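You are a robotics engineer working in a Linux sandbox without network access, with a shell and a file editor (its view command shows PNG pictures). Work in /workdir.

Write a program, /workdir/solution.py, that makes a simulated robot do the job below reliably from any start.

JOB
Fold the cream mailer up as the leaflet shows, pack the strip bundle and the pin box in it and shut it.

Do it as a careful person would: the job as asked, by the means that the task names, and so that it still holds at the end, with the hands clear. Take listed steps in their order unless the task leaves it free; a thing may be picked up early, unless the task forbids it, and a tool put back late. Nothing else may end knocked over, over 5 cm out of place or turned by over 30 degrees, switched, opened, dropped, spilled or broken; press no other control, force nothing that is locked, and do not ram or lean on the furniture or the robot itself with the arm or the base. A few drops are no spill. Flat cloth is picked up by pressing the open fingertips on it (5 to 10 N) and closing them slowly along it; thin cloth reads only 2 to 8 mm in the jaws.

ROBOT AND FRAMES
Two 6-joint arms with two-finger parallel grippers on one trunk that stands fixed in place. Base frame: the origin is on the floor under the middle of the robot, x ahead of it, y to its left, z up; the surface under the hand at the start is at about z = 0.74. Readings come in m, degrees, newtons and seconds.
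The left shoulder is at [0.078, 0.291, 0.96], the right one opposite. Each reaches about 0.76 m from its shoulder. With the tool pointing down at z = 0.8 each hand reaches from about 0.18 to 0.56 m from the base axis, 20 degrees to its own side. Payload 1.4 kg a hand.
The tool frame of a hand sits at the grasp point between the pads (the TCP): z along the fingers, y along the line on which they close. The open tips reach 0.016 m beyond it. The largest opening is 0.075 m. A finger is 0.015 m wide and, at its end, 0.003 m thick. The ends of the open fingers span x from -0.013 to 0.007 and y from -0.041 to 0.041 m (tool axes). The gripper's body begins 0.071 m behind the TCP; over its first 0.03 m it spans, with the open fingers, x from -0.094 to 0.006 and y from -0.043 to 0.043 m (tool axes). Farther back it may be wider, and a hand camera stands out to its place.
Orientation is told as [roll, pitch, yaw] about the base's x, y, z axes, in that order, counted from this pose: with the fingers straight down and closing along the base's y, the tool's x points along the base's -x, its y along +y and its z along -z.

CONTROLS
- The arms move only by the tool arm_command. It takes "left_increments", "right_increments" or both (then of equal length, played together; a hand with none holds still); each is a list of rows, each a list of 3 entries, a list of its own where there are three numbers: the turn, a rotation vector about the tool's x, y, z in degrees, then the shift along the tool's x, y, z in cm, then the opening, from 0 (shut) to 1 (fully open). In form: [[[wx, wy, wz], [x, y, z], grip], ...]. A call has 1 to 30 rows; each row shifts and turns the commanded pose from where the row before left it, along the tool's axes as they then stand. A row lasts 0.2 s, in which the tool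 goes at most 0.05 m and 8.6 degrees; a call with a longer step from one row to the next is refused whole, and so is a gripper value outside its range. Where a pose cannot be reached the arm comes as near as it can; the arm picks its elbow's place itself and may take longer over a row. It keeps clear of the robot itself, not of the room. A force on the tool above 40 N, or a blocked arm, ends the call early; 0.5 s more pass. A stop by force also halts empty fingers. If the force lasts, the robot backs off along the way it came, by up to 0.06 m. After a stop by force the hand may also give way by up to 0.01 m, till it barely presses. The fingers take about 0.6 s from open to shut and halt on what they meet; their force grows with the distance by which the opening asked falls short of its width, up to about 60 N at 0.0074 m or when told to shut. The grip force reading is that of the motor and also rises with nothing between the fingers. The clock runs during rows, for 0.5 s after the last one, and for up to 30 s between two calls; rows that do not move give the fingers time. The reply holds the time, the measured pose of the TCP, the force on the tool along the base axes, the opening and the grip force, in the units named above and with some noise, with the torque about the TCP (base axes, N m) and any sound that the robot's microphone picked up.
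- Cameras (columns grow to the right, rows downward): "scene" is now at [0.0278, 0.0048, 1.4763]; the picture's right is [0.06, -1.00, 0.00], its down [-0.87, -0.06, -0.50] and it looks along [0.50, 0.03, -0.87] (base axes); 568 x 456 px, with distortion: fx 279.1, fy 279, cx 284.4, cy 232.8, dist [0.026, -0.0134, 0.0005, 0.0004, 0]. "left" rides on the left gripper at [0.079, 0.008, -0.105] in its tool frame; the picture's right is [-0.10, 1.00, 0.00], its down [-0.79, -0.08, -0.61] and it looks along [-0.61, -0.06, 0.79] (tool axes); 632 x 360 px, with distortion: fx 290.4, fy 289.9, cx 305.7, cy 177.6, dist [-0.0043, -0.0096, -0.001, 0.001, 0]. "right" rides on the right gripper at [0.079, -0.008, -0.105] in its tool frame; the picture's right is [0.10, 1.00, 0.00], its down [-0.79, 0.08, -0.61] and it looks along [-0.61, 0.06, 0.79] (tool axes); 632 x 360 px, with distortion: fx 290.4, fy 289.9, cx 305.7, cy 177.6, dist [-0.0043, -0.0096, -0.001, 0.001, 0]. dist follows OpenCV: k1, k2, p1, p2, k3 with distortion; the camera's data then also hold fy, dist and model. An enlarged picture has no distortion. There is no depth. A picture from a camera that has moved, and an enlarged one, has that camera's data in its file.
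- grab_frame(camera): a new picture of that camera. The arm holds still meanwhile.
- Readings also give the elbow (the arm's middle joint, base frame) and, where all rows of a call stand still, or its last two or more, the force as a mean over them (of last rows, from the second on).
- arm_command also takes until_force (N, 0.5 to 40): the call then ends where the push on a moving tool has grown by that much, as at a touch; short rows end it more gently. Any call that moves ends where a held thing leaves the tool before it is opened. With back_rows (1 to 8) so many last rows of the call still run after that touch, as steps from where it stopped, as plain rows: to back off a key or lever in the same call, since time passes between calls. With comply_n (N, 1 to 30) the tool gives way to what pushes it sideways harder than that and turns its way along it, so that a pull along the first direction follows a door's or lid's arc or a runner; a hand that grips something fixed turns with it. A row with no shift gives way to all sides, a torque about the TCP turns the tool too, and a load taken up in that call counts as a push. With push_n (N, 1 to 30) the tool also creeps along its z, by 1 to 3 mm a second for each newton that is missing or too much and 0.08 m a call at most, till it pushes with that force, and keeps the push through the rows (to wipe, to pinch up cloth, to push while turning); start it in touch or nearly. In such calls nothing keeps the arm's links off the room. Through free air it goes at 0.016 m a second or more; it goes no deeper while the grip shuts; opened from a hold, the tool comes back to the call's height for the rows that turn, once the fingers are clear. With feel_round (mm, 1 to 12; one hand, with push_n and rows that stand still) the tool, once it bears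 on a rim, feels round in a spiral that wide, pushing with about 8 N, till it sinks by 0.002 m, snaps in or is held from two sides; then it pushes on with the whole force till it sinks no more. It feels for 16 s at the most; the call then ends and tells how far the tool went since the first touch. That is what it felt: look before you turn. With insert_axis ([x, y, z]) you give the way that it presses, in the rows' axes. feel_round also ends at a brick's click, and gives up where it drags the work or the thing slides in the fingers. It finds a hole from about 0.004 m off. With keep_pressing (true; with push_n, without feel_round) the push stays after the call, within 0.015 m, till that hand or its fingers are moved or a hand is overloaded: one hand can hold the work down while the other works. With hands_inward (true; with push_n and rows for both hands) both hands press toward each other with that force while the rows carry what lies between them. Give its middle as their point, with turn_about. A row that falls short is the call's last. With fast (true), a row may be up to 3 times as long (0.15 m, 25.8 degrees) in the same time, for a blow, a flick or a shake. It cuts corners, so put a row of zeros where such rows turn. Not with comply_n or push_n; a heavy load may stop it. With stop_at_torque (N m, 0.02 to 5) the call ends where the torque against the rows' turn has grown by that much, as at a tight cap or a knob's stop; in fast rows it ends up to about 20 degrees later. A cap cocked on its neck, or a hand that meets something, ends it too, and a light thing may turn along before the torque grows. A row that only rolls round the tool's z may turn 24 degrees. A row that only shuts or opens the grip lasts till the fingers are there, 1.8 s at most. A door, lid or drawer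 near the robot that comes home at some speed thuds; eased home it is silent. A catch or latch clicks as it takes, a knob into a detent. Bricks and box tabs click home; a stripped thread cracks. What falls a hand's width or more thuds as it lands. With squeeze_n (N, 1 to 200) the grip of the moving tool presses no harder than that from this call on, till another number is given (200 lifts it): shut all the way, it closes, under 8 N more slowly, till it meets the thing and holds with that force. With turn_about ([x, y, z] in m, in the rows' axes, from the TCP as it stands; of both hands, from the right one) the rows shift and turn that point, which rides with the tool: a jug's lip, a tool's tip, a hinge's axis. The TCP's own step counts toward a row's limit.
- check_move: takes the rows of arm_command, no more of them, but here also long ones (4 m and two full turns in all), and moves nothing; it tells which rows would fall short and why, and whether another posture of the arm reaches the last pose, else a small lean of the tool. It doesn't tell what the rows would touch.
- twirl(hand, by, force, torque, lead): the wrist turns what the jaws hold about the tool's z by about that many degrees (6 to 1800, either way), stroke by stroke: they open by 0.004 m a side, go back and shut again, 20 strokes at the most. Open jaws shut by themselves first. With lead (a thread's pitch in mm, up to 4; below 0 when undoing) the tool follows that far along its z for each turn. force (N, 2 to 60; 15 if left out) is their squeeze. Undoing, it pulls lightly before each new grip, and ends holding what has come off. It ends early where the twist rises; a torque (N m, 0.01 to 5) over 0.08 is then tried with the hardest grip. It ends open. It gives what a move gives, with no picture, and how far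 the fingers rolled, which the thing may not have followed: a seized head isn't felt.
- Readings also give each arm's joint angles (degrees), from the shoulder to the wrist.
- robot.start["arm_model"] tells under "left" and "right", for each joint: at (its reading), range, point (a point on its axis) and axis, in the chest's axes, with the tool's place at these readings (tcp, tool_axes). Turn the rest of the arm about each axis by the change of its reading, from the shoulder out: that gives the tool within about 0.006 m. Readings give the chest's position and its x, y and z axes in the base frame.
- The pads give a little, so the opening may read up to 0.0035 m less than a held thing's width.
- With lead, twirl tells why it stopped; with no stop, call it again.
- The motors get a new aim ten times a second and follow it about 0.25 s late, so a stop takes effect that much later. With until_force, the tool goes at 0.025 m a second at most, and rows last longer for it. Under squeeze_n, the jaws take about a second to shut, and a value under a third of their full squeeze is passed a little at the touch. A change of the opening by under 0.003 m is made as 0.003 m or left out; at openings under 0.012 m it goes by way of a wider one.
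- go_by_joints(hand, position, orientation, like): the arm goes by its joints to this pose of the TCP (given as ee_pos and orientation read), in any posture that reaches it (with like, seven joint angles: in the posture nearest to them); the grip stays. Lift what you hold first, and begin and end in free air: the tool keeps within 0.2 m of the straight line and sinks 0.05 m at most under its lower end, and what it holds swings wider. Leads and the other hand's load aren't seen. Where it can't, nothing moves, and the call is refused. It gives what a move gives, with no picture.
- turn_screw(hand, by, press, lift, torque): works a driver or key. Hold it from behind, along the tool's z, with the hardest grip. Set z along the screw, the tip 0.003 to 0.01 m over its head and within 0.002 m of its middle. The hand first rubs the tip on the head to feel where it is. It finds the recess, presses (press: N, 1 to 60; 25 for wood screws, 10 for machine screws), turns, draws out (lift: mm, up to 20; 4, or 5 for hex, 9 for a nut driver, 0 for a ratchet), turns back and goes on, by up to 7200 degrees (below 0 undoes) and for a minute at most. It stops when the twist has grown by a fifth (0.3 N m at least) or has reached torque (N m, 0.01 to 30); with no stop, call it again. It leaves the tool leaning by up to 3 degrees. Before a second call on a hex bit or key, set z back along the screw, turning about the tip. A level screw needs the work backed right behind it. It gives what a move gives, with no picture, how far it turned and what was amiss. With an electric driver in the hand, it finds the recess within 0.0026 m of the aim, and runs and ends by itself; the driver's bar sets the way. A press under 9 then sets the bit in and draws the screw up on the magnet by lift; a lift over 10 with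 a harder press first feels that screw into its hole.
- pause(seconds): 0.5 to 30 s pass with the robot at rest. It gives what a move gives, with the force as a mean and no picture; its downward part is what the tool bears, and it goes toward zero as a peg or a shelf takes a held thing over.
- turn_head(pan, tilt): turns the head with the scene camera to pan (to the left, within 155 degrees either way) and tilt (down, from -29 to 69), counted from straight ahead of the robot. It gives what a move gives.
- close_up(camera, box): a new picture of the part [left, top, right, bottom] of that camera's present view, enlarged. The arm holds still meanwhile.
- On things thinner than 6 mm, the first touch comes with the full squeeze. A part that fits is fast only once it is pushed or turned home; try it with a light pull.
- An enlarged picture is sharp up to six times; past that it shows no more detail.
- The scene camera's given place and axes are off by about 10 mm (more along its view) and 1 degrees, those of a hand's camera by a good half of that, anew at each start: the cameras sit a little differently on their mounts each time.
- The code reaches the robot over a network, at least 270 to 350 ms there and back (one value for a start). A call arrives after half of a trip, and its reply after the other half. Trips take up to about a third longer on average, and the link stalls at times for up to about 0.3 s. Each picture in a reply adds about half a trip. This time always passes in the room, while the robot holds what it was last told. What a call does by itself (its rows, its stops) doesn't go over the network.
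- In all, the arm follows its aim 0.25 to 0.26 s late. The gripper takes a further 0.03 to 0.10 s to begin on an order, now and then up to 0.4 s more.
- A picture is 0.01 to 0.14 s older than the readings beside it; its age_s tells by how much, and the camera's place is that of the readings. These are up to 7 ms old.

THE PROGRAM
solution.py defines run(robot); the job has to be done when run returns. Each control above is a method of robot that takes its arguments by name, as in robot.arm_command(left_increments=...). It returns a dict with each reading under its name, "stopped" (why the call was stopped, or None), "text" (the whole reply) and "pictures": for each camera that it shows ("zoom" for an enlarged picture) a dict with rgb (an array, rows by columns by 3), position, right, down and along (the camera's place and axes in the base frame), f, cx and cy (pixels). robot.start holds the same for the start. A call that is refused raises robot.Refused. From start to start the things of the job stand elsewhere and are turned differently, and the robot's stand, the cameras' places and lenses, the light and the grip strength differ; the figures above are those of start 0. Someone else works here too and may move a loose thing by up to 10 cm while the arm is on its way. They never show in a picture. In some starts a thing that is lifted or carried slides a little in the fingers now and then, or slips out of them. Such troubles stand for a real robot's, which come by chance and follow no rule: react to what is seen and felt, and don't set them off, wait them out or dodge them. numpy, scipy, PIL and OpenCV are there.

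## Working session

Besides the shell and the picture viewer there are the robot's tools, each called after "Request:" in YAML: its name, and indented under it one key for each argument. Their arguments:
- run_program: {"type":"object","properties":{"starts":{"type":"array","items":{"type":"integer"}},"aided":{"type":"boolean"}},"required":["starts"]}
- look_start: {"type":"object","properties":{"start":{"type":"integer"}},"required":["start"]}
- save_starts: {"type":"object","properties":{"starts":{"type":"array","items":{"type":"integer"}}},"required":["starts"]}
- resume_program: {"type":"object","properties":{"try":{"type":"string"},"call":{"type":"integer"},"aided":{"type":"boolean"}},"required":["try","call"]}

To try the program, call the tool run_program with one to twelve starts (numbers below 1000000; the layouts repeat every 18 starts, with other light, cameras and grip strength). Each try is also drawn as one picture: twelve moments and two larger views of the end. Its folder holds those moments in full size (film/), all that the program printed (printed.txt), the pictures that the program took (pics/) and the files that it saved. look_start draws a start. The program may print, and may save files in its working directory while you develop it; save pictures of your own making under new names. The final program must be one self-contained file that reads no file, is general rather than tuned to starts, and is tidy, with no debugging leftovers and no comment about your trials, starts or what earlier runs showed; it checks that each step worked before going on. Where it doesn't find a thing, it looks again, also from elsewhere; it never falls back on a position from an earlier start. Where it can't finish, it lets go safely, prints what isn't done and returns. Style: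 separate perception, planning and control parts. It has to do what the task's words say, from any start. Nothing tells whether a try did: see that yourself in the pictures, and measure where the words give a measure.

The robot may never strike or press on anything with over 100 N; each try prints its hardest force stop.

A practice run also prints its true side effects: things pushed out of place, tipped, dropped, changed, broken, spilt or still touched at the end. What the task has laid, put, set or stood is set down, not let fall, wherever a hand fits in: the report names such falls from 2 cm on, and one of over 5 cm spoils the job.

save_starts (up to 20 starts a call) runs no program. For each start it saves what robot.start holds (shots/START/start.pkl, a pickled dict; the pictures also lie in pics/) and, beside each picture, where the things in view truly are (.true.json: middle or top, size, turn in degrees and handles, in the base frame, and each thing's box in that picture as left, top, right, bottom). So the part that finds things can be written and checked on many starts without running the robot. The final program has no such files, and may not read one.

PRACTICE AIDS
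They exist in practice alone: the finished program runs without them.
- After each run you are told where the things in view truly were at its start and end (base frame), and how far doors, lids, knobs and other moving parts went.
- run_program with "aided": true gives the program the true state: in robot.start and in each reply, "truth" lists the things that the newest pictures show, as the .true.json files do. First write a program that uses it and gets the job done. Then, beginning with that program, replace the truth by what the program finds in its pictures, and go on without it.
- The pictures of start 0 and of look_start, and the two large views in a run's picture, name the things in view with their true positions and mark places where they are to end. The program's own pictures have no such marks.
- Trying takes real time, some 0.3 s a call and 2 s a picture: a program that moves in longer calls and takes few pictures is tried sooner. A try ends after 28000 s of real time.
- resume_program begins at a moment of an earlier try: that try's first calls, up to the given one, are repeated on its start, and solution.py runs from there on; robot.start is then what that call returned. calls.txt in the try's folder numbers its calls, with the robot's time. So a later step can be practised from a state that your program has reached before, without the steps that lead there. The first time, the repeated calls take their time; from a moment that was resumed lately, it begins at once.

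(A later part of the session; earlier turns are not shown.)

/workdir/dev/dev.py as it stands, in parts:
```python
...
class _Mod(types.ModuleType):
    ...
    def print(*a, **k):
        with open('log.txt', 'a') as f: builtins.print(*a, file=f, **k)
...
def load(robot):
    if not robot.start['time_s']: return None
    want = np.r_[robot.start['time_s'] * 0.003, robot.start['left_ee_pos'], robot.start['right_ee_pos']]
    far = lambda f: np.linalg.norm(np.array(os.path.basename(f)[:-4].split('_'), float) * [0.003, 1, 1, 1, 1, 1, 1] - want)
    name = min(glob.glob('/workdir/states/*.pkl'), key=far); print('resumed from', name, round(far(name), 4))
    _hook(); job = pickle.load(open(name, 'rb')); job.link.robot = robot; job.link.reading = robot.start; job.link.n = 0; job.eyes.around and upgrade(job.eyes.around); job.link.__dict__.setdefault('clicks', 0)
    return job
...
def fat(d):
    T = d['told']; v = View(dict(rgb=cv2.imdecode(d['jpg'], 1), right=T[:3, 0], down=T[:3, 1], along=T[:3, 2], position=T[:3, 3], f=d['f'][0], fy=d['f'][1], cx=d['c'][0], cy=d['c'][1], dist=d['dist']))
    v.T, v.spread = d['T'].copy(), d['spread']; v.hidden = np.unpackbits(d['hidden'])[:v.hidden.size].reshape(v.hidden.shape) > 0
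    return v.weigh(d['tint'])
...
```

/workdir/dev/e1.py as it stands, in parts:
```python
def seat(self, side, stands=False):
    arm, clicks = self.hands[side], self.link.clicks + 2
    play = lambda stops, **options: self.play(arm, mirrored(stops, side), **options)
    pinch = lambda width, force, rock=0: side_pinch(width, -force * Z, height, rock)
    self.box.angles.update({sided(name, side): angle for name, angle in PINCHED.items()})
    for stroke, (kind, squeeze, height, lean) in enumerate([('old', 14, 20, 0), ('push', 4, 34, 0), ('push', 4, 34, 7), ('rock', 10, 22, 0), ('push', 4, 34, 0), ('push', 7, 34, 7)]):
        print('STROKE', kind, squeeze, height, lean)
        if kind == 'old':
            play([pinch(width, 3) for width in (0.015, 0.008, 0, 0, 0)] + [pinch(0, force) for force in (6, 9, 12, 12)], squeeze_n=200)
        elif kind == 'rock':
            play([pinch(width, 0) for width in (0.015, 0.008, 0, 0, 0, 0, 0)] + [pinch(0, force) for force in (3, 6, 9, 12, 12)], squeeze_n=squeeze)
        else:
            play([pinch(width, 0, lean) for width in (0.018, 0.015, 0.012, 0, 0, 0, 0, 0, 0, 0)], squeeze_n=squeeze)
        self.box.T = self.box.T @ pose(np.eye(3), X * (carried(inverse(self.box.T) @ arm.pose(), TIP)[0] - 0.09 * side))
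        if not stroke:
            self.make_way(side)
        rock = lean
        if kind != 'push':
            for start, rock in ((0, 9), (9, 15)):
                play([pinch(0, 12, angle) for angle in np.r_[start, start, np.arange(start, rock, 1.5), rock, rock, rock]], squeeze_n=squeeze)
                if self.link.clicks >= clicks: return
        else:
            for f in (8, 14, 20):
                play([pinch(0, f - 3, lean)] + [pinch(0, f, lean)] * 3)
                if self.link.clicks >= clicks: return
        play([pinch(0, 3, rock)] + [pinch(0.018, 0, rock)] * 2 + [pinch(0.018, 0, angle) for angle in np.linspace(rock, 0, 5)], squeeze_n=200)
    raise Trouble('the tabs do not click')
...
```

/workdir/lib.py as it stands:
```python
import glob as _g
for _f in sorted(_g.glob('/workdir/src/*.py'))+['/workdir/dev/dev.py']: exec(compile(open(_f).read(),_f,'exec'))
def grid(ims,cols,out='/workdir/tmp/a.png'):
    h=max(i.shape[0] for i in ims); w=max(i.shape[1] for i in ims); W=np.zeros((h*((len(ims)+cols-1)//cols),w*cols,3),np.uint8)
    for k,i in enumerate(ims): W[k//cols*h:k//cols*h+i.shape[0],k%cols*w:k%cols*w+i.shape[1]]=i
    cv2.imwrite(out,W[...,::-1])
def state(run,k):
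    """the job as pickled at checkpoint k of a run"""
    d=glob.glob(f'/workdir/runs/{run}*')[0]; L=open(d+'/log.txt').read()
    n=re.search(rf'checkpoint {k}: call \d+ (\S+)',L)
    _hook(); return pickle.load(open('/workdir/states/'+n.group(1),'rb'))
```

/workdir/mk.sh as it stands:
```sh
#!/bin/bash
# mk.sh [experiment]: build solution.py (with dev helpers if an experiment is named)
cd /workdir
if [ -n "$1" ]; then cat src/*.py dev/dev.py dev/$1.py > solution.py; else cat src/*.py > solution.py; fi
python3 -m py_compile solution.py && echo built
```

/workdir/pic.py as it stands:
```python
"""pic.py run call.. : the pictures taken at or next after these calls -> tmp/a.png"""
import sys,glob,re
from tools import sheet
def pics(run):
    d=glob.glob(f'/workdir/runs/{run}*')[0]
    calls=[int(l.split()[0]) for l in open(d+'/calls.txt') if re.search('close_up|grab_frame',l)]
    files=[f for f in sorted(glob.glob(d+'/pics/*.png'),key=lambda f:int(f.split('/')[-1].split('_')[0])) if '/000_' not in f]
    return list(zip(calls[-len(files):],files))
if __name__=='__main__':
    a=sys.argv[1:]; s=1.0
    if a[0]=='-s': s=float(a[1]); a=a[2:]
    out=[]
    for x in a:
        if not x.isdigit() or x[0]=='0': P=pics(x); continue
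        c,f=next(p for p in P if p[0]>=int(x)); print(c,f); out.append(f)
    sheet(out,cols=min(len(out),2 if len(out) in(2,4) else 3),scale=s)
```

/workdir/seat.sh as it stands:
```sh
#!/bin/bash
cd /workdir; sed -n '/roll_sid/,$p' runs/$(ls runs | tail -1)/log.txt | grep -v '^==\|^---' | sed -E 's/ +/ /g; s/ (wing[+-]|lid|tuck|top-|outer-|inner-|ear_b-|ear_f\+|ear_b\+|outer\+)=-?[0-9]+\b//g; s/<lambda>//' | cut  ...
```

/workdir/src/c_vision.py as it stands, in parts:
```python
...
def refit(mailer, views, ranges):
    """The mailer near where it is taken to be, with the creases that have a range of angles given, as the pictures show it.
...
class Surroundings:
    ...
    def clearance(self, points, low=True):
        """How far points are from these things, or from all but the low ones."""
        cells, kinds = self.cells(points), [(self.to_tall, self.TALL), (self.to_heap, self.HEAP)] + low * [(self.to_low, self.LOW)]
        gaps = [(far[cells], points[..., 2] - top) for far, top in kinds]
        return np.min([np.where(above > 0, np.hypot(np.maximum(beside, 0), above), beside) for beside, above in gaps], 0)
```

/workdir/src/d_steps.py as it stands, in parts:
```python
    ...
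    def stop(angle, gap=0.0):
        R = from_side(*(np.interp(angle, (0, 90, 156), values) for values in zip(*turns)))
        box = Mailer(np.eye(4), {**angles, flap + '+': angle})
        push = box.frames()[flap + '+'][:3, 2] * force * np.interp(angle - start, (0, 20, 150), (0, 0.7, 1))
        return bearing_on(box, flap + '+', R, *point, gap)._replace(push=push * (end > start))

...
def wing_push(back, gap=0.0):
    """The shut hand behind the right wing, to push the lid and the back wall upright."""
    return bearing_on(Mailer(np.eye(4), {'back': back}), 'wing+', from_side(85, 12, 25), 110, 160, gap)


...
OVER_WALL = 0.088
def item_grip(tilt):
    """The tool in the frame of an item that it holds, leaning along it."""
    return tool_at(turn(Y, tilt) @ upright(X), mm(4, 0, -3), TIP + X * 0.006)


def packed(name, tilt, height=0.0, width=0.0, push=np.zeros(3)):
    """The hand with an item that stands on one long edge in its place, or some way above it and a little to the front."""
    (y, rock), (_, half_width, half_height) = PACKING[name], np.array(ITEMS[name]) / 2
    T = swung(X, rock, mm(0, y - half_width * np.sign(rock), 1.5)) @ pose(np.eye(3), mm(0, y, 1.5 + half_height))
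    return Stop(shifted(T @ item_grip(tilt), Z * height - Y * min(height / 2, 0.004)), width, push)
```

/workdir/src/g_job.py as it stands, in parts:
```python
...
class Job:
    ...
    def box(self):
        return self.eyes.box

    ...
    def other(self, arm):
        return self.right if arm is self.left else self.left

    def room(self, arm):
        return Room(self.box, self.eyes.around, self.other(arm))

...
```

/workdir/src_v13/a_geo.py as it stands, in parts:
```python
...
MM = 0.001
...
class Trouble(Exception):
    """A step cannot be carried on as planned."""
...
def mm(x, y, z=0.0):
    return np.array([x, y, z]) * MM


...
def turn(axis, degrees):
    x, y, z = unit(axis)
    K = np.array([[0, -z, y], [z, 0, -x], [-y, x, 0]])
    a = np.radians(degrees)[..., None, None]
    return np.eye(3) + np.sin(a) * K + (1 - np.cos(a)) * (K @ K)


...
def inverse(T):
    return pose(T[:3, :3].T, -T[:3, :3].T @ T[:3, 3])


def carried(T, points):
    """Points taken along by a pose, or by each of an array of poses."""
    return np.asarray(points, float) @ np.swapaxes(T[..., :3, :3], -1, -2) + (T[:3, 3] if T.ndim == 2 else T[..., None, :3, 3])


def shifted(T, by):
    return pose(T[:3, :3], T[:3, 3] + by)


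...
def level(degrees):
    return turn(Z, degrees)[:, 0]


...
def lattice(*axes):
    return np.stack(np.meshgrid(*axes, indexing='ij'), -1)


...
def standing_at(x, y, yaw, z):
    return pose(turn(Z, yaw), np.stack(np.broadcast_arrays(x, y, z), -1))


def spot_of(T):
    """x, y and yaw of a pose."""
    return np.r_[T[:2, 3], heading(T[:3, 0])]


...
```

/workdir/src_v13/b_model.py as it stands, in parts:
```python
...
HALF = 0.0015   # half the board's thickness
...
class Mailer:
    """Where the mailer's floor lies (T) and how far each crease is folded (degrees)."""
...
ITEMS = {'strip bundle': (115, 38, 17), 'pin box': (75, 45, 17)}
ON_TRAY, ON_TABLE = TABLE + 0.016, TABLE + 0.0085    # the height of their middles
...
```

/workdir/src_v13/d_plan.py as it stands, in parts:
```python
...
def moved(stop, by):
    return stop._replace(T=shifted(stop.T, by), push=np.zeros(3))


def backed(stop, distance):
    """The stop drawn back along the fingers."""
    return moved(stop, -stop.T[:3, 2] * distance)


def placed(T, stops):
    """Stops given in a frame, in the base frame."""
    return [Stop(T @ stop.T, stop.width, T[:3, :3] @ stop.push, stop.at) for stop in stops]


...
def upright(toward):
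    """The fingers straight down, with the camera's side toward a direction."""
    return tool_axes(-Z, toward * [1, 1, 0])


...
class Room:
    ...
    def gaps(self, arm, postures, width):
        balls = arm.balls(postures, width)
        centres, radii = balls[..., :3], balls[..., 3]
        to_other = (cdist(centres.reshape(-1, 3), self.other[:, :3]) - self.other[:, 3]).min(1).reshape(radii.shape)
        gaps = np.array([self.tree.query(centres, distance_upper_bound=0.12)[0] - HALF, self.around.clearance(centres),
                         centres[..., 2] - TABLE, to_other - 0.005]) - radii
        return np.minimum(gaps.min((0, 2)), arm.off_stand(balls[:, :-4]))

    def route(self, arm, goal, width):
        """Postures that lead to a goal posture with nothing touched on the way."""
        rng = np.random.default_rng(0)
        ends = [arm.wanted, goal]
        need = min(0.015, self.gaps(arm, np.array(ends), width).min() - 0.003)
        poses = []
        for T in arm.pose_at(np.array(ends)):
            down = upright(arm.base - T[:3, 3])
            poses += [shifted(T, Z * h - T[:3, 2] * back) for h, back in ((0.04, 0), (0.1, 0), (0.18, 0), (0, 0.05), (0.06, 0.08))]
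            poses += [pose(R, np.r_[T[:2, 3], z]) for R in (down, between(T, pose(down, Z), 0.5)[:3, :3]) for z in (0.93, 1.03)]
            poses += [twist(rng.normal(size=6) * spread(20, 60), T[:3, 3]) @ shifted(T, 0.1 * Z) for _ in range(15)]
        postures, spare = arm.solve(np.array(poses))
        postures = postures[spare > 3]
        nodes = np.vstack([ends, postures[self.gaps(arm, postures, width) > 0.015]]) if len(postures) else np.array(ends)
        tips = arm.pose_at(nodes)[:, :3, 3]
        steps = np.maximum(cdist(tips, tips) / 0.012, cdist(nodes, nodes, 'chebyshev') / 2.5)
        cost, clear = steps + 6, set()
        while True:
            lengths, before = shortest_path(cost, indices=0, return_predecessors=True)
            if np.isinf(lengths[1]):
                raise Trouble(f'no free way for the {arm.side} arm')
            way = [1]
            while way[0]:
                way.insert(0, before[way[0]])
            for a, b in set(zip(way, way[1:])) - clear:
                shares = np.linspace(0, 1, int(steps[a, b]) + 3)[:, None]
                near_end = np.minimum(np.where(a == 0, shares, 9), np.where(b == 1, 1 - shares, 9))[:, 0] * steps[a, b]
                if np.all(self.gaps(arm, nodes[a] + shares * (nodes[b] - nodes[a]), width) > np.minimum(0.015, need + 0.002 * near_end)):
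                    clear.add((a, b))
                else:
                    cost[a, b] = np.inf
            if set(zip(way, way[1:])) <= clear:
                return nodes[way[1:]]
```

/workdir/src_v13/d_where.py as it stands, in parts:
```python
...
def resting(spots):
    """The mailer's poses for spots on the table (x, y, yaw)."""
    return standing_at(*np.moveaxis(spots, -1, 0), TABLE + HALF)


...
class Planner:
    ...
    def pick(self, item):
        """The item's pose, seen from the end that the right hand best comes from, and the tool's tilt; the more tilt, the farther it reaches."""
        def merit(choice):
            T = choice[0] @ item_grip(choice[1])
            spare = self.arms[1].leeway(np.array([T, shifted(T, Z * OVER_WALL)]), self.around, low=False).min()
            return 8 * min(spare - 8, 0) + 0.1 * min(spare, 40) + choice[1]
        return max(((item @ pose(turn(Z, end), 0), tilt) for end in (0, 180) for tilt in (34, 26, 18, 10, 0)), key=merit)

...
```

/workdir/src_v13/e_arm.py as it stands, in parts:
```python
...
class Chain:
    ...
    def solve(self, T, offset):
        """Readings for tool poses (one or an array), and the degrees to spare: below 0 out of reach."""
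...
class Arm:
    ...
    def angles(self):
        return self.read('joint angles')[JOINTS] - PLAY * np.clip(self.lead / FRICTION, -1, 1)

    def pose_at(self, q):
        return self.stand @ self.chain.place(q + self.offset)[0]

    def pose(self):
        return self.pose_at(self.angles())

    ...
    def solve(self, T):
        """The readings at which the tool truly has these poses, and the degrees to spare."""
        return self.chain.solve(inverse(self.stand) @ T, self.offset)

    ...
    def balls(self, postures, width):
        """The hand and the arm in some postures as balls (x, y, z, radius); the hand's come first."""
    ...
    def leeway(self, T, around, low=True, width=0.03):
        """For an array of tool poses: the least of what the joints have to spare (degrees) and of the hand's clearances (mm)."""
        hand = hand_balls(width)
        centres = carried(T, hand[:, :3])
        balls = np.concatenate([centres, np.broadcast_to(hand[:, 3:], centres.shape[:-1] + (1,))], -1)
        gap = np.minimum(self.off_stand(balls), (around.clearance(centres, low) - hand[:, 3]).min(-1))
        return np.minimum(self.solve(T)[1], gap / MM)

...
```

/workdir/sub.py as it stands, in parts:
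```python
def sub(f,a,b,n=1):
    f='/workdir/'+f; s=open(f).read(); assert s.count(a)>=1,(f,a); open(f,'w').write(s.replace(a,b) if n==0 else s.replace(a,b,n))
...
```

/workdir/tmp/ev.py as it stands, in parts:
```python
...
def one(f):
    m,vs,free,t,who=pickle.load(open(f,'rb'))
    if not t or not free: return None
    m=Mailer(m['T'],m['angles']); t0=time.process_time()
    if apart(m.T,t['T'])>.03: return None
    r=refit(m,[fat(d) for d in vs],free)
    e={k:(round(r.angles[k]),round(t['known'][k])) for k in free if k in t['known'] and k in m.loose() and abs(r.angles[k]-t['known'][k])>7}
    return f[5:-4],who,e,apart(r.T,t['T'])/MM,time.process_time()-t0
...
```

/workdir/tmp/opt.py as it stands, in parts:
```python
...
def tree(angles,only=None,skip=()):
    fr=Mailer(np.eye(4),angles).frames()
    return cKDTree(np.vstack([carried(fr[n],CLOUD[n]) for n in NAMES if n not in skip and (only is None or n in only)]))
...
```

Request:
resume_program:
  try: "087_start54"
  call: 152
  aided: true

```text
start 54: the program ran to its end; ended at 436 s after 23 calls; force stops 0; side effects: kit box front is still touched; kit box right side is still touched; kit box right inner is still touched; picture: runs/090_start54/film.png
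truly, at the start (base frame, m): cream mailer middle [0.307, 0.161, 0.741], turned -86.0 degrees; strip bundle middle [0.25, -0.2, 0.756], turned 88.0 degrees; cream mailer inside top [0.311, 0.161, 0.743], turned -86.0 degrees; pin box middle [0.34, -0.203, 0.756], turned 81.0 degrees; cream mailer back wall middle [0.393, 0.167, 0.741], turned to -0.0 degrees (shut 90.0, open 0.0); cream mailer left back ear middle [0.384, 0.281, 0.741], turned to 0.0 degrees (shut 90.0, open 0.0); cream mailer lid middle [0.477, 0.172, 0.741], turned to -0.0 degrees (shut 90.0, open 0.0); cream mailer left outer wall middle [0.299, 0.284, 0.741], turned to -0.0 degrees (shut 90.0, open 0.0); cream mailer right back ear middle [0.399, 0.052, 0.741], turned to 0.0 degrees (shut 90.0, open 0.0); cream mailer front wall middle [0.221, 0.156, 0.741], turned to 0.0 degrees (shut 90.0, open 0.0); cream mailer right outer wall middle [0.315, 0.038, 0.741], turned to -0.0 degrees (shut 90.0, open 0.0); cream mailer left wall top middle [0.297, 0.317, 0.741], turned to 0.0 degrees (shut 90.0, open 0.0); cream mailer left lid wing middle [0.471, 0.276, 0.741], turned to 0.0 degrees (shut 90.0, open 0.0); cream mailer right lid wing middle [0.484, 0.069, 0.741], turned to 0.0 degrees (shut 90.0, open 0.0); cream mailer left front ear middle [0.215, 0.27, 0.741], turned to -0.0 degrees (shut 90.0, open 0.0); cream mailer right wall top middle [0.317, 0.006, 0.741], turned to 0.0 degrees (shut 90.0, open 0.0)
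truly, at the end (base frame, m): cream mailer middle [0.378, 0.206, 0.741], turned -77.0 degrees; cream mailer inside top [0.382, 0.207, 0.743], turned -77.0 degrees; pin box middle [0.34, -0.203, 0.756], turned 81.0 degrees; cream mailer right front ear middle [0.368, 0.112, 0.769], turned to 90.0 degrees (shut 90.0, open 0.0); cream mailer right outer wall middle [0.399, 0.116, 0.771], turned to 90.4 degrees (shut 90.0, open 0.0); cream mailer right inner wall middle [0.398, 0.122, 0.773], turned to 100.3 degrees (shut 90.0, open 0.0); cream mailer right wall top middle [0.398, 0.119, 0.801], turned to 80.0 degrees (shut 90.0, open 0.0); cream mailer left front ear middle [0.298, 0.305, 0.77], turned to 0.1 degrees (shut 90.0, open 0.0); cream mailer right back ear middle [0.431, 0.126, 0.772], turned to 90.0 degrees (shut 90.0, open 0.0); cream mailer front wall middle [0.324, 0.194, 0.771], turned to 91.3 degrees (shut 90.0, open 0.0); cream mailer left outer wall middle [0.35, 0.326, 0.742], turned to 0.6 degrees (shut 90.0, open 0.0); cream mailer left wall top middle [0.343, 0.358, 0.742], turned to 1.2 degrees (shut 90.0, open 0.0); cream mailer back wall middle [0.435, 0.22, 0.771], turned to 85.5 degrees (shut 90.0, open 0.0); cream mailer right lid wing middle [0.464, 0.12, 0.856], turned to 1.3 degrees (shut 90.0, open 0.0); cream mailer left back ear middle [0.414, 0.332, 0.769], turned to -12.4 degrees (shut 90.0, open 0.0); cream mailer left inner wall middle [0.335, 0.39, 0.744], turned to 1.3 degrees (shut 90.0, open 0.0)
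truly, parts that move: cream mailer back wall turns from 90 (shut) to 0 (open) degrees: -0 at the start, -0 to 87.5 on the way, 85.5 at the end; cream mailer left back ear turns from 90 (shut) to 0 (open) degrees: 0 at the start, -13 to 0 on the way, -12.4 at the end; cream mailer lid turns from 90 (shut) to 0 (open) degrees: -0 at the start, -0 to 0.5 on the way, 0.5 at the end; cream mailer left outer wall turns from 90 (shut) to 0 (open) degrees: -0 at the start, -0 to 2.6 on the way, 0.6 at the end; cream mailer right back ear turns from 90 (shut) to 0 (open) degrees: 0 at the start, 0 to 91.7 on the way, 90 at the end; cream mailer front wall turns from 90 (shut) to 0 (open) degrees: 0 at the start, 0 to 91.3 on the way, 91.3 at the end; cream mailer right outer wall turns from 90 (shut) to 0 (open) degrees: -0 at the start, -0 to 90.4 on the way, 90.4 at the end; cream mailer left wall top turns from 90 (shut) to 0 (open) degrees: 0 at the start, 0 to 3.2 on the way, 1.2 at the end
```

```bash
cd /workdir; ./seat.sh
```

```text
 18 r roll_sid miss [-6.4 1.4 -2.2] [0.5 1.2 0.1] F [-2.3 -2.1 2.6] w 0.0212 g 0.7 front=88 back=85 top+=78 inner+=88 | [0.376, 0.205, 0.744] -77.0 t1
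STROKE old 14 20 0
 19 r  miss [-6.1 -0.2 -4. ] [0.1 1. 0.1] F [-1.9 0.7 9.9] w 0.0086 g 35.7 front=88 back=85 top+=72 inner+=108 | [0.376, 0.206, 0.744] -77.0 t1
 20 l make_way miss [-7. -1.9 -3.4] [-0.5 0.9 -0.5] F [1.7 0.2 5.8] w 0.002 g 59.5 front=91 back=85 top+=72 inner+=108 | [0.378, 0.206, 0.743] -77.0 t1
 21 r  miss [-5.8 0.9 -4.6] [ 2.3 2.9 -1.6] F [-2.9 -6.6 12.2] w 0.0104 g 18.1 front=91 back=85 top+=77 inner+=103 | [0.378, 0.206, 0.741] -77.0 t0
 # 22 heard: click, click
 22 r  miss [-6.6 1.7 -4.5] [ 2.4 3. -2. ] F [ 1.1 -1. 12.5] w 0.0155 g 12.9 front=91 back=86 top+=80 inner+=100 | [0.378, 0.206, 0.741] -77.0 t0
END front=91 back=86 top+=80 inner+=100 | [0.378, 0.206, 0.741] -77.0 t0 435.7
```

```bash
cd /workdir; sed -i "s/\[('old', 14, 20, 0), ('push'/[('old', 14, 14, 0), ('push'/" dev/e1.py; ./mk.sh e1
```

```text
built
```

Request:
resume_program:
  try: "087_start54"
  call: 152
  aided: true

```text
start 54: the program ran to its end; ended at 383 s after 5 calls; force stops 0; side effects: kit box front is still touched; picture: runs/091_start54/film.png
truly, at the start (base frame, m): cream mailer middle [0.307, 0.161, 0.741], turned -86.0 degrees; strip bundle middle [0.25, -0.2, 0.756], turned 88.0 degrees; cream mailer inside top [0.311, 0.161, 0.743], turned -86.0 degrees; pin box middle [0.34, -0.203, 0.756], turned 81.0 degrees; cream mailer back wall middle [0.393, 0.167, 0.741], turned to -0.0 degrees (shut 90.0, open 0.0); cream mailer left back ear middle [0.384, 0.281, 0.741], turned to 0.0 degrees (shut 90.0, open 0.0); cream mailer lid middle [0.477, 0.172, 0.741], turned to -0.0 degrees (shut 90.0, open 0.0); cream mailer left outer wall middle [0.299, 0.284, 0.741], turned to -0.0 degrees (shut 90.0, open 0.0); cream mailer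 right back ear middle [0.399, 0.052, 0.741], turned to 0.0 degrees (shut 90.0, open 0.0); cream mailer front wall middle [0.221, 0.156, 0.741], turned to 0.0 degrees (shut 90.0, open 0.0); cream mailer right outer wall middle [0.315, 0.038, 0.741], turned to -0.0 degrees (shut 90.0, open 0.0); cream mailer left wall top middle [0.297, 0.317, 0.741], turned to 0.0 degrees (shut 90.0, open 0.0); cream mailer left lid wing middle [0.471, 0.276, 0.741], turned to 0.0 degrees (shut 90.0, open 0.0); cream mailer right lid wing middle [0.484, 0.069, 0.741], turned to 0.0 degrees (shut 90.0, open 0.0); cream mailer left front ear middle [0.215, 0.27, 0.741], turned to -0.0 degrees (shut 90.0, open 0.0); cream mailer right wall top middle [0.317, 0.006, 0.741], turned to 0.0 degrees (shut 90.0, open 0.0)
truly, at the end (base frame, m): cream mailer middle [0.374, 0.262, 0.743], turned -81.0 degrees; strip bundle middle [0.25, -0.2, 0.756], turned 88.0 degrees; cream mailer inside top [0.378, 0.263, 0.744], turned -81.0 degrees; pin box middle [0.34, -0.203, 0.756], turned 81.0 degrees; cream mailer left front ear middle [0.301, 0.367, 0.772], turned to 0.0 degrees (shut 90.0, open 0.0); cream mailer front wall middle [0.318, 0.253, 0.773], turned to 88.0 degrees (shut 90.0, open 0.0); cream mailer left outer wall middle [0.356, 0.384, 0.743], turned to 0.1 degrees (shut 90.0, open 0.0); cream mailer left wall top middle [0.351, 0.416, 0.743], turned to 0.4 degrees (shut 90.0, open 0.0); cream mailer back wall middle [0.441, 0.272, 0.769], turned to 70.1 degrees (shut 90.0, open 0.0); cream mailer left back ear middle [0.428, 0.386, 0.767], turned to -12.4 degrees (shut 90.0, open 0.0); cream mailer left inner wall middle [0.346, 0.448, 0.744], turned to -0.0 degrees (shut 90.0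, open 0.0); cream mailer right front ear middle [0.356, 0.171, 0.772], turned to 96.3 degrees (shut 90.0, open 0.0); cream mailer left lid wing middle [0.455, 0.379, 0.849], turned to -0.2 degrees (shut 90.0, open 0.0); cream mailer lid middle [0.47, 0.276, 0.848], turned to 0.5 degrees (shut 90.0, open 0.0); cream mailer right back ear middle [0.43, 0.18, 0.777], turned to 91.7 degrees (shut 90.0, open 0.0); cream mailer right outer wall middle [0.393, 0.14, 0.743], turned to 0.4 degrees (shut 90.0, open 0.0)
truly, parts that move: cream mailer back wall turns from 90 (shut) to 0 (open) degrees: -0 at the start, -0 to 70.1 on the way, 70.1 at the end; cream mailer left back ear turns from 90 (shut) to 0 (open) degrees: 0 at the start, -13 to 0 on the way, -12.4 at the end; cream mailer lid turns from 90 (shut) to 0 (open) degrees: -0 at the start, -0 to 0.5 on the way, 0.5 at the end; cream mailer left outer wall turns from 90 (shut) to 0 (open) degrees: -0 at the start, -0 to 0.1 on the way, 0.1 at the end; cream mailer right back ear turns from 90 (shut) to 0 (open) degrees: 0 at the start, 0 to 91.7 on the way, 91.7 at the end; cream mailer front wall turns from 90 (shut) to 0 (open) degrees: 0 at the start, 0 to 89.3 on the way, 88 at the end; cream mailer right outer wall turns from 90 (shut) to 0 (open) degrees: -0 at the start, -0 to 0.4 on the way, 0.4 at the end; cream mailer left wall top turns from 90 (shut) to 0 (open) degrees: 0 at the start, 0 to 0.4 on the way, 0.4 at the end
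```

```bash
cd /workdir; ./seat.sh
```

```text
TROUBLE no free way for the right arm ['steps:2201', 'roll_side:1812', 'stand_back:1777', 'go:1546', 'route:777']
 front=88 back=70 | [0.374, 0.262, 0.743] -81.0 t1 [0.0022, 0.0]
```

```bash
cd /workdir; cat runs/091_start54/log.txt | cut -c1-200; cat > tmp/r1.py <<'E'
from lib import *
job=state('087_start54',6); arm=job.right
print(spot_of(job.box.T), job.box.angles)
G=job.eyes.G
for dx,dy,dyaw in [(0,0,0),(-.004,.004,0),(.004,0,1),(0,.004,-1),(-.002,-.004,0)]:
    job=state('087_start54',6); arm=job.right
    old=job.box.T.copy()
    job.box.T=G@resting(np.array([.374+dx,.262+dy,-81+dyaw]))
    job.left.wanted=job.left.solve(job.box.T@inverse(old)@job.left.last.T)[0]
    out = level(55 * np.sign(arm.base[1])); arm.wanted=arm.solve(arm.stand @ pose(upright(-out), arm.base + 0.25 * out + Z))[0]
    rest=70; stop=placed(job.box.T,[backed(wing_push(rest, 0.012), 0.04)])[0]
    q,sp=arm.solve(stop.T); R=job.room(arm)
    b=arm.balls(q,0)[0]
    parts=dict(box=R.tree.query(b[:,:3])[0]-HALF-b[:,3],around=R.around.clearance(b[:,:3])-b[:,3],other=(cdist(b[:,:3],R.other[:,:3])-R.other[:,3]).min(1)-b[:,3])
    print('spare',sp.round(),{k:(round(v.min()*1000),v.argmin()) for k,v in parts.items()},end=' ')
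    try: print(len(R.route(arm,q,0)))
    except Trouble as e: print(e)
E
python3 tmp/r1.py
```

```text
resumed from /workdir/states/373.2_0.3218_0.3137_0.7759_0.3776_0.0987_0.7944.pkl 0.0003
--- 7 roll the right wall  t=373
     place [0.374, 0.249, -81.487] 2 strain 0
  3  look - 348/401 moved 7 err [0.6 4.3 3.1]  | 
TROUBLE no free way for the right arm ['steps:2201', 'roll_side:1812', 'stand_back:1777', 'go:1546', 'route:777']
     front=88 back=70 ear_f+=96 ear_b+=92 ear_b-=-12 | [0.374, 0.262, 0.743] -81.0 t1 [0.0022, 0.0]
[  0.38   0.25 -81.39] {'front': np.float64(88.98916274015544), 'back': np.float64(69.60303568483822), 'lid': 0.6641920432489423, 'tuck': 0.6054045841390019, 'ear_f+': np.float64(96.03104672878814), 'ear_b+': np.float64(91.76004643599799), 'outer+': 0.2300088658461298, 'top+': 0.22265212803821913, 'inner+': 0.5891515340132596, 'wing+': 0.37392404996599815, 'ear_f-': 0.8272305164157762, 'ear_b-': -12.938617848054687, 'outer-': -0.2822821486678895, 'top-': 0.13721030715950097, 'inner-': 1.3562437013402144, 'wing-': 0.007905282588205689}
spare 29.0 {'box': (19, np.int64(2)), 'around': (25, np.int64(30)), 'other': (200, np.int64(2))} 2
spare 29.0 {'box': (19, np.int64(2)), 'around': (29, np.int64(30)), 'other': (200, np.int64(2))} 2
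spare 27.0 {'box': (19, np.int64(2)), 'around': (17, np.int64(30)), 'other': (200, np.int64(2))} 2
spare 30.0 {'box': (19, np.int64(2)), 'around': (29, np.int64(30)), 'other': (200, np.int64(2))} 2
spare 28.0 {'box': (19, np.int64(2)), 'around': (29, np.int64(30)), 'other': (200, np.int64(2))} 2
```

```bash
cd /workdir; cat > tmp/r1.py <<'E'
from lib import *
job=state('087_start54',6); arm=job.right
G=job.eyes.G; old=job.box.T.copy(); held=inverse(old)@job.left.last.T
out = level(55 * np.sign(arm.base[1])); arm.wanted=arm.solve(arm.stand @ pose(upright(-out), arm.base + 0.25 * out + Z))[0]
rng=np.random.default_rng(0)
for k in range(24):
    dx,dy,dyaw=rng.normal(size=3)*[.004,.004,1]+[.004,.003,.6]
    job.box.T=G@resting(np.array([.374+dx,.262+dy,-81+dyaw]))
    job.left.wanted=job.left.solve(job.box.T@held)[0]
    rest=70; stop=placed(job.box.T,[backed(wing_push(rest, 0.012), 0.04)])[0]
    q,sp=arm.solve(stop.T); R=job.room(arm)
    b=arm.balls(q,0)[0]
    parts=dict(box=R.tree.query(b[:,:3])[0]-HALF-b[:,3],around=R.around.clearance(b[:,:3])-b[:,3])
    try: r=len(R.route(arm,q,0))
    except Trouble as e: r=e
    print(sp.round(),[(round(v.min()*1000),int(v.argmin())) for k,v in parts.items()],r)
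E
python3 tmp/r1.py
```

```text
27.0 [(19, 2), (17, 30)] 2
27.0 [(19, 2), (17, 30)] 2
29.0 [(19, 2), (17, 30)] 3
28.0 [(19, 2), (25, 30)] 2
30.0 [(19, 2), (33, 30)] 2
28.0 [(19, 2), (25, 30)] 2
28.0 [(19, 2), (21, 30)] 3
27.0 [(19, 2), (13, 30)] 2
29.0 [(19, 2), (21, 30)] 2
28.0 [(19, 2), (25, 30)] 2
28.0 [(19, 2), (25, 30)] 2
28.0 [(19, 2), (17, 30)] 2
27.0 [(19, 2), (21, 30)] 2
26.0 [(19, 2), (9, 30)] 2
28.0 [(19, 2), (13, 30)] 2
27.0 [(19, 2), (10, 30)] 2
28.0 [(19, 2), (13, 30)] 2
28.0 [(19, 2), (21, 30)] 2
28.0 [(19, 2), (25, 30)] 2
28.0 [(19, 2), (21, 30)] 2
26.0 [(19, 2), (17, 30)] 2
29.0 [(19, 2), (25, 30)] 2
28.0 [(19, 2), (13, 30)] 2
28.0 [(19, 2), (25, 30)] 2
```

```bash
cd /workdir; cat runs/091_start54/calls.txt | tail -6; cat > tmp/r1.py <<'E'
from lib import *
job=state('087_start54',6); arm=job.right
m,views,free,t,_=pickle.load(open('runs/091_start54/look_003.pkl','rb'))
old=job.box.T.copy(); held=inverse(old)@job.left.last.T
before=Mailer(m['T'],m['angles'])
job.left.wanted=job.left.solve(before.T@held)[0]
job.box=None if 0 else None
E
sed -i '$d' tmp/r1.py; cat >> tmp/r1.py <<'E'
job.eyes.box=refit(before,[fat(v) for v in views],{})
print(spot_of(job.box.T), job.box.angles['back'])
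out = level(55 * np.sign(arm.base[1])); arm.wanted=arm.solve(arm.stand @ pose(upright(-out), arm.base + 0.25 * out + Z))[0]
rest=job.box.angles['back']; stop=placed(job.box.T,[backed(wing_push(rest, 0.012), 0.04)])[0]
q,sp=arm.solve(stop.T); R=job.room(arm)
b=arm.balls(q,0)[0]
parts=dict(box=R.tree.query(b[:,:3])[0]-HALF-b[:,3],around=R.around.clearance(b[:,:3])-b[:,3])
try: r=len(R.route(arm,q,0))
except Trouble as e: r=e
print(sp.round(),[(round(v.min()*1000),int(v.argmin())) for k,v in parts.items()],r, b[30])
E
python3 tmp/r1.py; sed -i 's/job.box.T=G/job.eyes.box.T=G/' tmp/r1.py
```

```text
152 373.2 s pause
153 379.2 s arm_command
154 380.6 s arm_command
155 380.9 s close_up
156 382.6 s arm_command
157 383.1 s close_up
[  0.38   0.25 -81.81] 69.81752518105218
28.0 [(18, 2), (17, 30)] no free way for the right arm [0.59 0.02 0.85 0.02]
```

```bash
cd /workdir; python3 - <<'E'
from sub import *
sub('src/d_plan.py','''        """Postures that lead to a goal posture with nothing touched on the way."""
        rng = np.random.default_rng(0)
        ends = [arm.wanted, goal]
        need = min(0.015, self.gaps(arm, np.array(ends), width).min() - 0.003)
''','''        """Postures that lead to a goal posture with nothing touched on the way, and with as wide a margin as may be."""
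        rng = np.random.default_rng(0)
        for margin in (0.015, 0.012, 0.008, 0.004, 0.002):
            way = self.search(arm, [arm.wanted, goal], width, margin, rng)
            if way is not None:
                return way
        raise Trouble(f'no free way for the {arm.side} arm')

    def search(self, arm, ends, width, margin, rng):
        """The shortest way between two postures through a scatter of others; near its ends it may be as tight as they are. None if there is none."""
        need = min(margin, self.gaps(arm, np.array(ends), width).min() - (0.018 - margin))
''')
sub('src/d_plan.py',"self.gaps(arm, postures, width) > 0.015]])","self.gaps(arm, postures, width) > margin]])")
sub('src/d_plan.py',"""                raise Trouble(f'no free way for the {arm.side} arm')
            way = [1]""","""                return None
            way = [1]""")
sub('src/d_plan.py',"np.minimum(0.015, need + 0.002 * near_end)","np.minimum(margin, need + 0.002 * near_end)")
E
python3 tmp/r1.py
cat > tmp/r2.py <<'E'
from lib import *
job=state('087_start58',10); arm=job.right
name='pin box'
item,tilt=job.planner.pick(job.eyes.items[name]); print(spot_of(item),tilt, spot_of(job.box.T), job.eyes.around.front)
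arm.wanted=arm.solve(shifted(item@item_grip(tilt),.035*Z))[0]
length=.075
arm.load = np.c_[carried(inverse(item_grip(tilt)), lattice(np.linspace(-0.4, 0.4, 4) * length, (-0.012, 0.012), (0,)).reshape(-1, 3)), np.full(8, 0.012)]
beside=placed(job.box.T,[moved(packed(name,tilt,OVER_WALL),mm(170,-20,5))])[0]
q,sp=arm.solve(beside.T); way=job.room(arm).route(arm,q,.045)
W=np.vstack([arm.wanted,way]); print(W)
for a,b in zip(W,W[1:]):
    for s in np.linspace(0,1,6): print((arm.pose_at(a+s*(b-a))[:3,3]*1000).round())
E
python3 tmp/r2.py; sed -n '262,272p' runs/087_start58/calls.txt; python3 pic.py 087_start58 263 270 276 290
```

```text
[  0.38   0.25 -81.81] 69.81752518105218
28.0 [(18, 2), (17, 30)] 2 [0.59 0.02 0.85 0.02]
[  0.37  -0.15 162.  ] 34 [  0.39   0.15 -97.26] 0.2080000000000001
[[ 33.25  15.17 134.17   7.59 115.35  49.58]
 [ 37.54 -16.53 116.66  37.69  83.    -0.66]
 [ 36.86  17.82 114.76  25.7   62.58 -35.3 ]]
[ 360. -149.  805.]
[ 361. -126.  844.]
[ 356. -108.  887.]
[347. -94. 931.]
[332. -85. 977.]
[ 311.  -80. 1022.]
[ 311.  -80. 1022.]
[320. -66. 993.]
[327. -53. 961.]
[332. -42. 928.]
[334. -33. 894.]
[333. -25. 859.]
262 641.1 s arm_command
263 641.4 s grab_frame
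264 645.1 s arm_command
265 647.7 s arm_command
266 649.4 s arm_command
267 652.0 s arm_command
268 655.0 s arm_command
269 656.1 s go_by_joints
270 656.4 s close_up
271 657.0 s close_up
272 658.8 s arm_command
263 /workdir/runs/087_start58/pics/306_right.png
270 /workdir/runs/087_start58/pics/314_zoom.png
276 /workdir/runs/087_start58/pics/320_zoom.png
290 /workdir/runs/087_start58/pics/335_zoom.png
```

View /workdir/tmp/a.png

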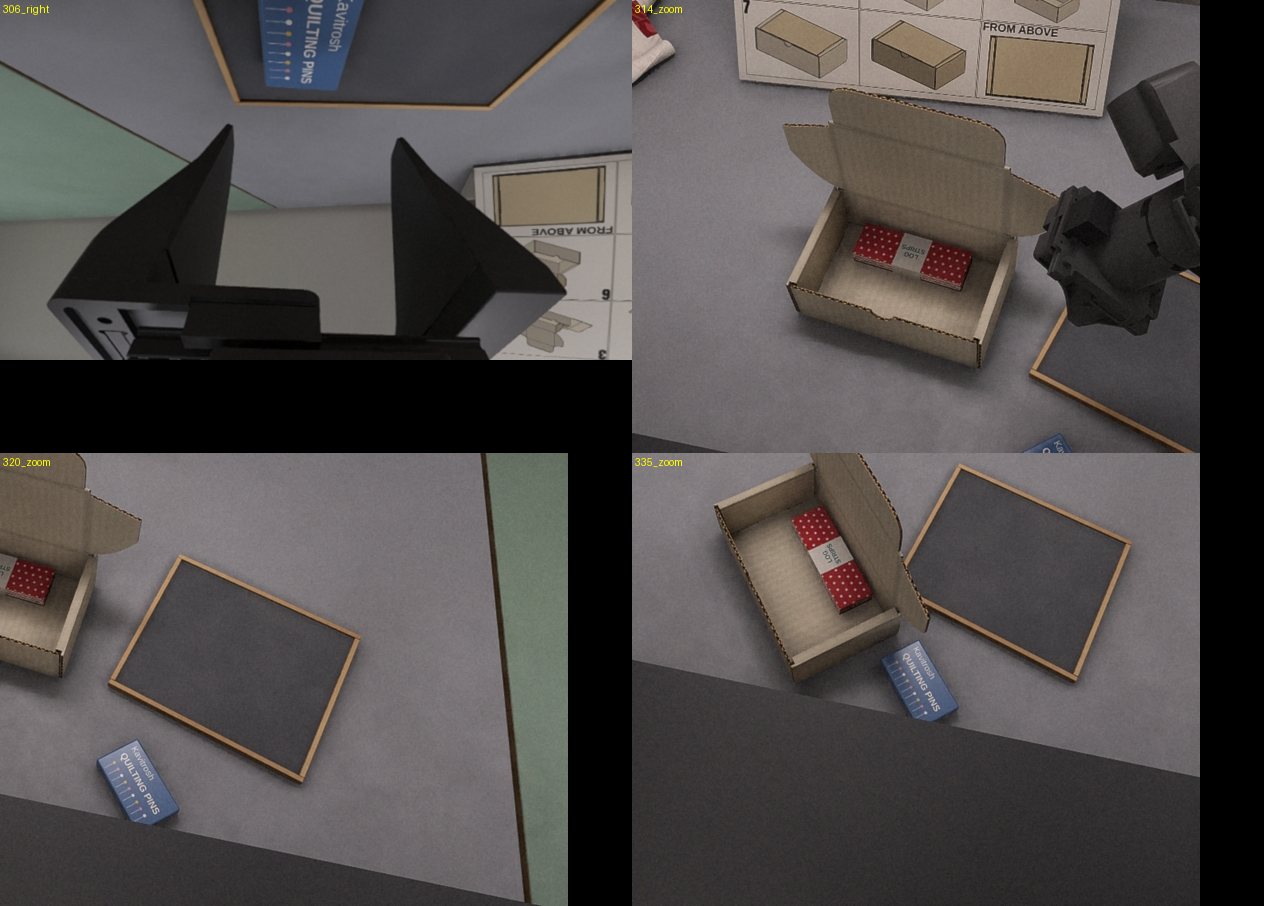

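```bash
cd /workdir; for f in runs/0{7,8}*/log.txt; do awk -v f=$f '/^--- /{s=$0} /left the tool|thud/{ if (s ~ /pack/) print f, s, $0}' $f; done | cut -c1-200; echo; echo "pack runs: $(grep -l '^--- 11' runs/0*/log.txt | wc -l)"; grep -h 'r pack' runs/08[2-7]*/log.txt | sed -E 's/ +/ /g' | cut -d'|' -f1 | cut -c1-110 | tail -22
```

```text
runs/086_start52/log.txt --- 10 pack the strip bundle  t=668    # 331 stopped in row 4 (right hand): the held thing left the tool; the commanded pose is now the measured one
runs/087_start58/log.txt --- 11 pack the pin box  t=637    # 267 heard: thud
runs/087_start58/log.txt --- 11 pack the pin box  t=637    # 267 stopped in row 9 (right hand): the held thing left the tool; the commanded pose is now the measured one

pack runs: 29
361 r pack miss [ 4.8 5.6 16.4] [ 1.2 -1.5 -0.2] F [-5.2 -6.4 7.6] w 0.0443 g 15.4 lid=-2 
220 r pack miss [-0.2 0.7 3.7] [ 0.4 -0.1 -0.1] F [1.8 2.1 6.7] w 0.0372 g 15.3 lid=2 
235 r pack miss [ 4.7 3. 12.9] [ 0.8 -0.9 -0.2] F [-0.4 -1.2 5.8] w 0.0443 g 14.6 lid=-1 
200 r pack miss [-0.8 -2. -0.7] [-0.4 0.4 -0.3] F [ 0. -0.9 4.3] w 0.0371 g 15.4 lid=2 
214 r pack miss [ 4.6 4.5 17. ] [ 1.1 -1.4 -0.3] F [ 0.4 -0.2 9.4] w 0.0441 g 14.9 
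238 r pack miss [-4.3 -2.7 -3. ] [-0.5 0.9 0.4] F [-4.2 -4.5 4. ] w 0.0377 g 14.5 lid=1 
252 r pack miss [ 0.5 -1.5 -1.6] [-0.3 -0.2 0.3] F [-3.6 -1.6 2. ] w 0.0447 g 14.8 
255 r pack miss [-3.7 0.4 -1.2] [-0.1 0.4 0.6] F [-2. -1.9 4.4] w 0.0377 g 14.8 lid=2 
245 r pack miss [-3.8 -0.3 -1.4] [-0.4 0.5 0.4] F [-4. -4.9 3.2] w 0.0376 g 15.2 lid=2 
259 r pack miss [-0.7 1. -1. ] [-0. -0.4 0.4] F [-2.5 -1. 3. ] w 0.0446 g 15.6 
209 r pack miss [-2.1 -2.1 -3. ] [-0.6 0.7 0.3] F [-0.8 0.7 1.7] w 0.0376 g 14.7 lid=1 
223 r pack miss [-1.1 -2.3 -1.2] [-0.3 -0.1 0.3] F [-3. -2.9 2.4] w 0.0446 g 14.9 
236 r pack miss [-4.6 1. -0.3] [-0.2 0.3 0.3] F [-4.7 -6.3 3.7] w 0.0372 g 13.9 
250 r pack miss [-2.4 0.2 -0.4] [-0.3 -0.2 0.3] F [-4.2 -4. 2.9] w 0.0442 g 14.8 lid=-3 
205 r pack miss [-4. -1.8 -2.5] [-0.4 0.9 0.4] F [-2.7 -1.6 3.3] w 0.0376 g 14.3 
219 r pack miss [-0.7 0.1 -1. ] [-0.3 -0.1 0.2] F [-1.5 -1.4 2.5] w 0.0446 g 15.2 
221 r pack miss [-4.9 0.1 -2.3] [-0.2 0.7 0.5] F [-3.9 -4.6 3.7] w 0.0375 g 15.3 lid=1 
236 r pack miss [-0.6 1.7 -1. ] [ 0.1 -0.3 0.3] F [-4.9 -4.2 3.8] w 0.0445 g 14.7 
256 r pack miss [-3.5 -2.2 -3.5] [-0.5 0.7 0.4] F [-3.7 -3.7 4.3] w 0.0376 g 15.0 lid=2 
271 r pack miss [-0.7 1.6 -3.1] [0.1 0.1 0.2] F [-7. -7.6 2.5] w 0.0446 g 14.8 
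247 r pack miss [-2. 2. -1.4] [-0.1 0.3 0.5] F [-1.1 -0.4 2.1] w 0.0374 g 15.8 
261 r pack miss [-2.9 2.7 -2.1] [-0.3 -0.2 0.4] F [-6. -4.4 1.4] w 0.0445 g 16.1 
```

```bash
cd /workdir; cat > tmp/r2.py <<'E'
from lib import *
job=state('087_start58',10); arm=job.right
R=job.room(arm)
for spot in [(.225,-.034,39),(.25,-.03,0),(.3,-.03,20),(.33,0,-60),(.36,0.02,-97),(.3,-.03,120),(.42,0,0)]:
  item0=standing_at(*spot,ON_TABLE); print(spot)
  for end in (0,180):
    item=item0@pose(turn(Z,end),0); out=[]
    for tilt in (34,26,18,10,0,-15):
        T=item@item_grip(tilt); Ts=np.array([T,shifted(T,Z*.06)]); q,sp=arm.solve(Ts)
        b=arm.balls(q,.067); g=(R.tree.query(b[...,:3])[0]-b[...,3]).min()/MM
        out.append(f'{arm.leeway(Ts,job.eyes.around,low=False).min():4.0f}/{sp.min():4.0f}/{g:3.0f}')
    print('  ',end,' | '.join(out))
E
python3 tmp/r2.py; cat > tmp/r3.py <<'E'
from lib import *
for run in ['087_start%d'%k for k in (55,58,62,63,64,65,66,69,70)]+['086_start%d'%k for k in (38,39,42,43,49,50,53,59)]:
    job=state(run,10); arm=job.right; first=state(run,9); out=[]
    for name in ITEMS:
        item,tilt=job.planner.pick(first.eyes.items[name])
        arm.wanted=arm.solve(shifted(item@item_grip(tilt),.035*Z))[0]
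        length=ITEMS[name][0]*MM
        arm.load = np.c_[carried(inverse(item_grip(tilt)), lattice(np.linspace(-0.4, 0.4, 4) * length, (-0.012, 0.012), (0,)).reshape(-1, 3)), np.full(8, 0.012)]
        beside=placed(job.box.T,[moved(packed(name,tilt,OVER_WALL),mm(170,-20,5))])[0]
        q,sp=arm.solve(beside.T); R=job.room(arm); way=R.route(arm,q,.045)
        W=np.vstack([arm.wanted,way]); P=np.array([arm.pose_at(a+s*(b-a))[:3,3] for a,b in zip(W,W[1:]) for s in np.linspace(0,1,6)])
        out.append(f'tilt {tilt} n {len(way)} zmax {P[:,2].max():.2f} xmin {P[:,0].min():.2f} gap {R.gaps(arm,q,.045)[0]*1000:.0f} direct {R.gaps(arm,np.linspace(W[0],q,20),.045).min()*1000:.0f}')
    print(run,' | '.join(out))
E
python3 tmp/r3.py
```

```text
(0.225, -0.034, 39)
   0  -45/ -45/-11 |  -43/ -43/  9 |  -41/ -41/ 28 |  -39/ -39/ 48 |  -45/ -37/ 73 |  -63/ -33/108
   180  -77/  24/114 |  -58/  32/101 |  -41/  41/ 88 |  -26/  50/ 71 |  -11/  44/ 49 |    5/  26/ 18
(0.25, -0.03, 0)
   0  -18/ -18/ 32 |  -12/ -12/ 40 |   -7/  -7/ 51 |   -2/  -2/ 64 |  -20/   3/ 82 |  -41/  11/ 89
   180  -77/  40/ 68 |  -58/  44/ 57 |  -41/  49/ 48 |  -26/  52/ 40 |  -11/  44/ 33 |   13/  31/ 20
(0.3, -0.03, 20)
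   0  -38/ -38/-19 |  -36/ -36/-14 |  -33/ -33/ -3 |  -30/ -30/ 11 |  -27/ -27/ 32 |  -23/ -23/ 64
   180  -25/  38/ 47 |  -15/  46/ 38 |   -3/  54/ 30 |   11/  51/ 21 |   31/  39/  9 |   19/  19/-23
(0.33, 0, -60)
   0   41/  41/ 20 |   45/  45/ 13 |   44/  44/  7 |   41/  41/  1 |   36/  36/ -4 |   28/  28/-11
   180   -6/  -6/ -3 |   -1/  -1/  4 |    4/   4/ 11 |    9/   9/ 18 |   13/  13/ 24 |   20/  20/ 29
(0.36, 0.02, -97)
   0   61/  61/ 11 |   62/  62/ 11 |   51/  51/  3 |   41/  41/ -3 |   26/  26/ -8 |   -1/  -1/-10
   180  -38/ -38/ -5 |  -35/ -35/  4 |  -31/ -31/  7 |  -28/ -28/ 12 |  -25/ -25/ 13 |  -21/ -21/ 21
(0.3, -0.03, 120)
   0   -7/  -7/ 25 |   -1/  -1/ 35 |    4/   4/ 43 |    9/   9/ 50 |   14/  14/ 59 |   22/  22/ 68
   180   40/  40/ 50 |   44/  44/ 39 |   48/  48/ 28 |   46/  46/ 19 |   42/  42/ 11 |   32/  34/  8
(0.42, 0, 0)
   0  -28/ -28/-17 |  -25/ -25/-28 |  -21/ -21/-21 |  -18/ -18/-12 |  -15/ -15/ -2 |  -12/ -12/ -5
   180   65/  65/-15 |   57/  57/-14 |   46/  46/-26 |   35/  35/-24 |   19/  19/-14 |  -26/ -26/-16
087_start55 tilt 34 n 2 zmax 0.90 xmin 0.35 gap 26 direct 9 | tilt 34 n 1 zmax 0.86 xmin 0.33 gap 51 direct 11
087_start58 tilt 34 n 2 zmax 0.87 xmin 0.34 gap 26 direct 11 | tilt 34 n 2 zmax 1.02 xmin 0.31 gap 51 direct 10
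087_start62 tilt 26 n 2 zmax 0.87 xmin 0.29 gap 27 direct 9 | tilt 34 n 1 zmax 0.86 xmin 0.32 gap 51 direct 11
087_start63 tilt 34 n 2 zmax 0.90 xmin 0.35 gap 26 direct 1 | tilt 34 n 2 zmax 0.86 xmin 0.33 gap 51 direct 10
087_start64 tilt 34 n 2 zmax 0.90 xmin 0.27 gap 27 direct 9 | tilt 34 n 1 zmax 0.86 xmin 0.33 gap 51 direct 11
087_start65 tilt 34 n 2 zmax 1.02 xmin 0.35 gap 27 direct 3 | tilt 34 n 2 zmax 1.02 xmin 0.31 gap 51 direct 10
087_start66 tilt 34 n 1 zmax 0.86 xmin 0.32 gap 26 direct 11 | tilt 34 n 1 zmax 0.86 xmin 0.33 gap 51 direct 11
087_start69 tilt 34 n 2 zmax 0.86 xmin 0.31 gap 26 direct -12 | tilt 0 n 1 zmax 0.86 xmin 0.27 gap 33 direct 11
087_start70 tilt 34 n 2 zmax 0.87 xmin 0.33 gap 27 direct 11 | tilt 34 n 2 zmax 0.87 xmin 0.30 gap 51 direct 11
086_start38 tilt 34 n 2 zmax 0.86 xmin 0.36 gap 26 direct 9 | tilt 34 n 1 zmax 0.86 xmin 0.33 gap 51 direct 11
086_start39 tilt 34 n 2 zmax 0.86 xmin 0.37 gap 27 direct 8 | tilt 34 n 1 zmax 0.86 xmin 0.33 gap 51 direct 11
086_start42 tilt 34 n 2 zmax 1.03 xmin 0.35 gap 26 direct 6 | tilt 34 n 2 zmax 1.02 xmin 0.31 gap 51 direct 9
086_start43 tilt 34 n 2 zmax 0.90 xmin 0.35 gap 27 direct 0 | tilt 34 n 1 zmax 0.86 xmin 0.33 gap 51 direct 11
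086_start49 tilt 34 n 1 zmax 0.86 xmin 0.36 gap 26 direct 11 | tilt 34 n 1 zmax 0.86 xmin 0.30 gap 51 direct 11
086_start50 tilt 34 n 2 zmax 0.91 xmin 0.37 gap 26 direct -2 | tilt 34 n 2 zmax 0.89 xmin 0.33 gap 51 direct -9
086_start53 tilt 34 n 2 zmax 0.87 xmin 0.34 gap 26 direct 11 | tilt 34 n 2 zmax 0.87 xmin 0.31 gap 51 direct 11
086_start59 tilt 34 n 2 zmax 0.93 xmin 0.36 gap 26 direct 11 | tilt 34 n 2 zmax 1.02 xmin 0.31 gap 51 direct 1
```

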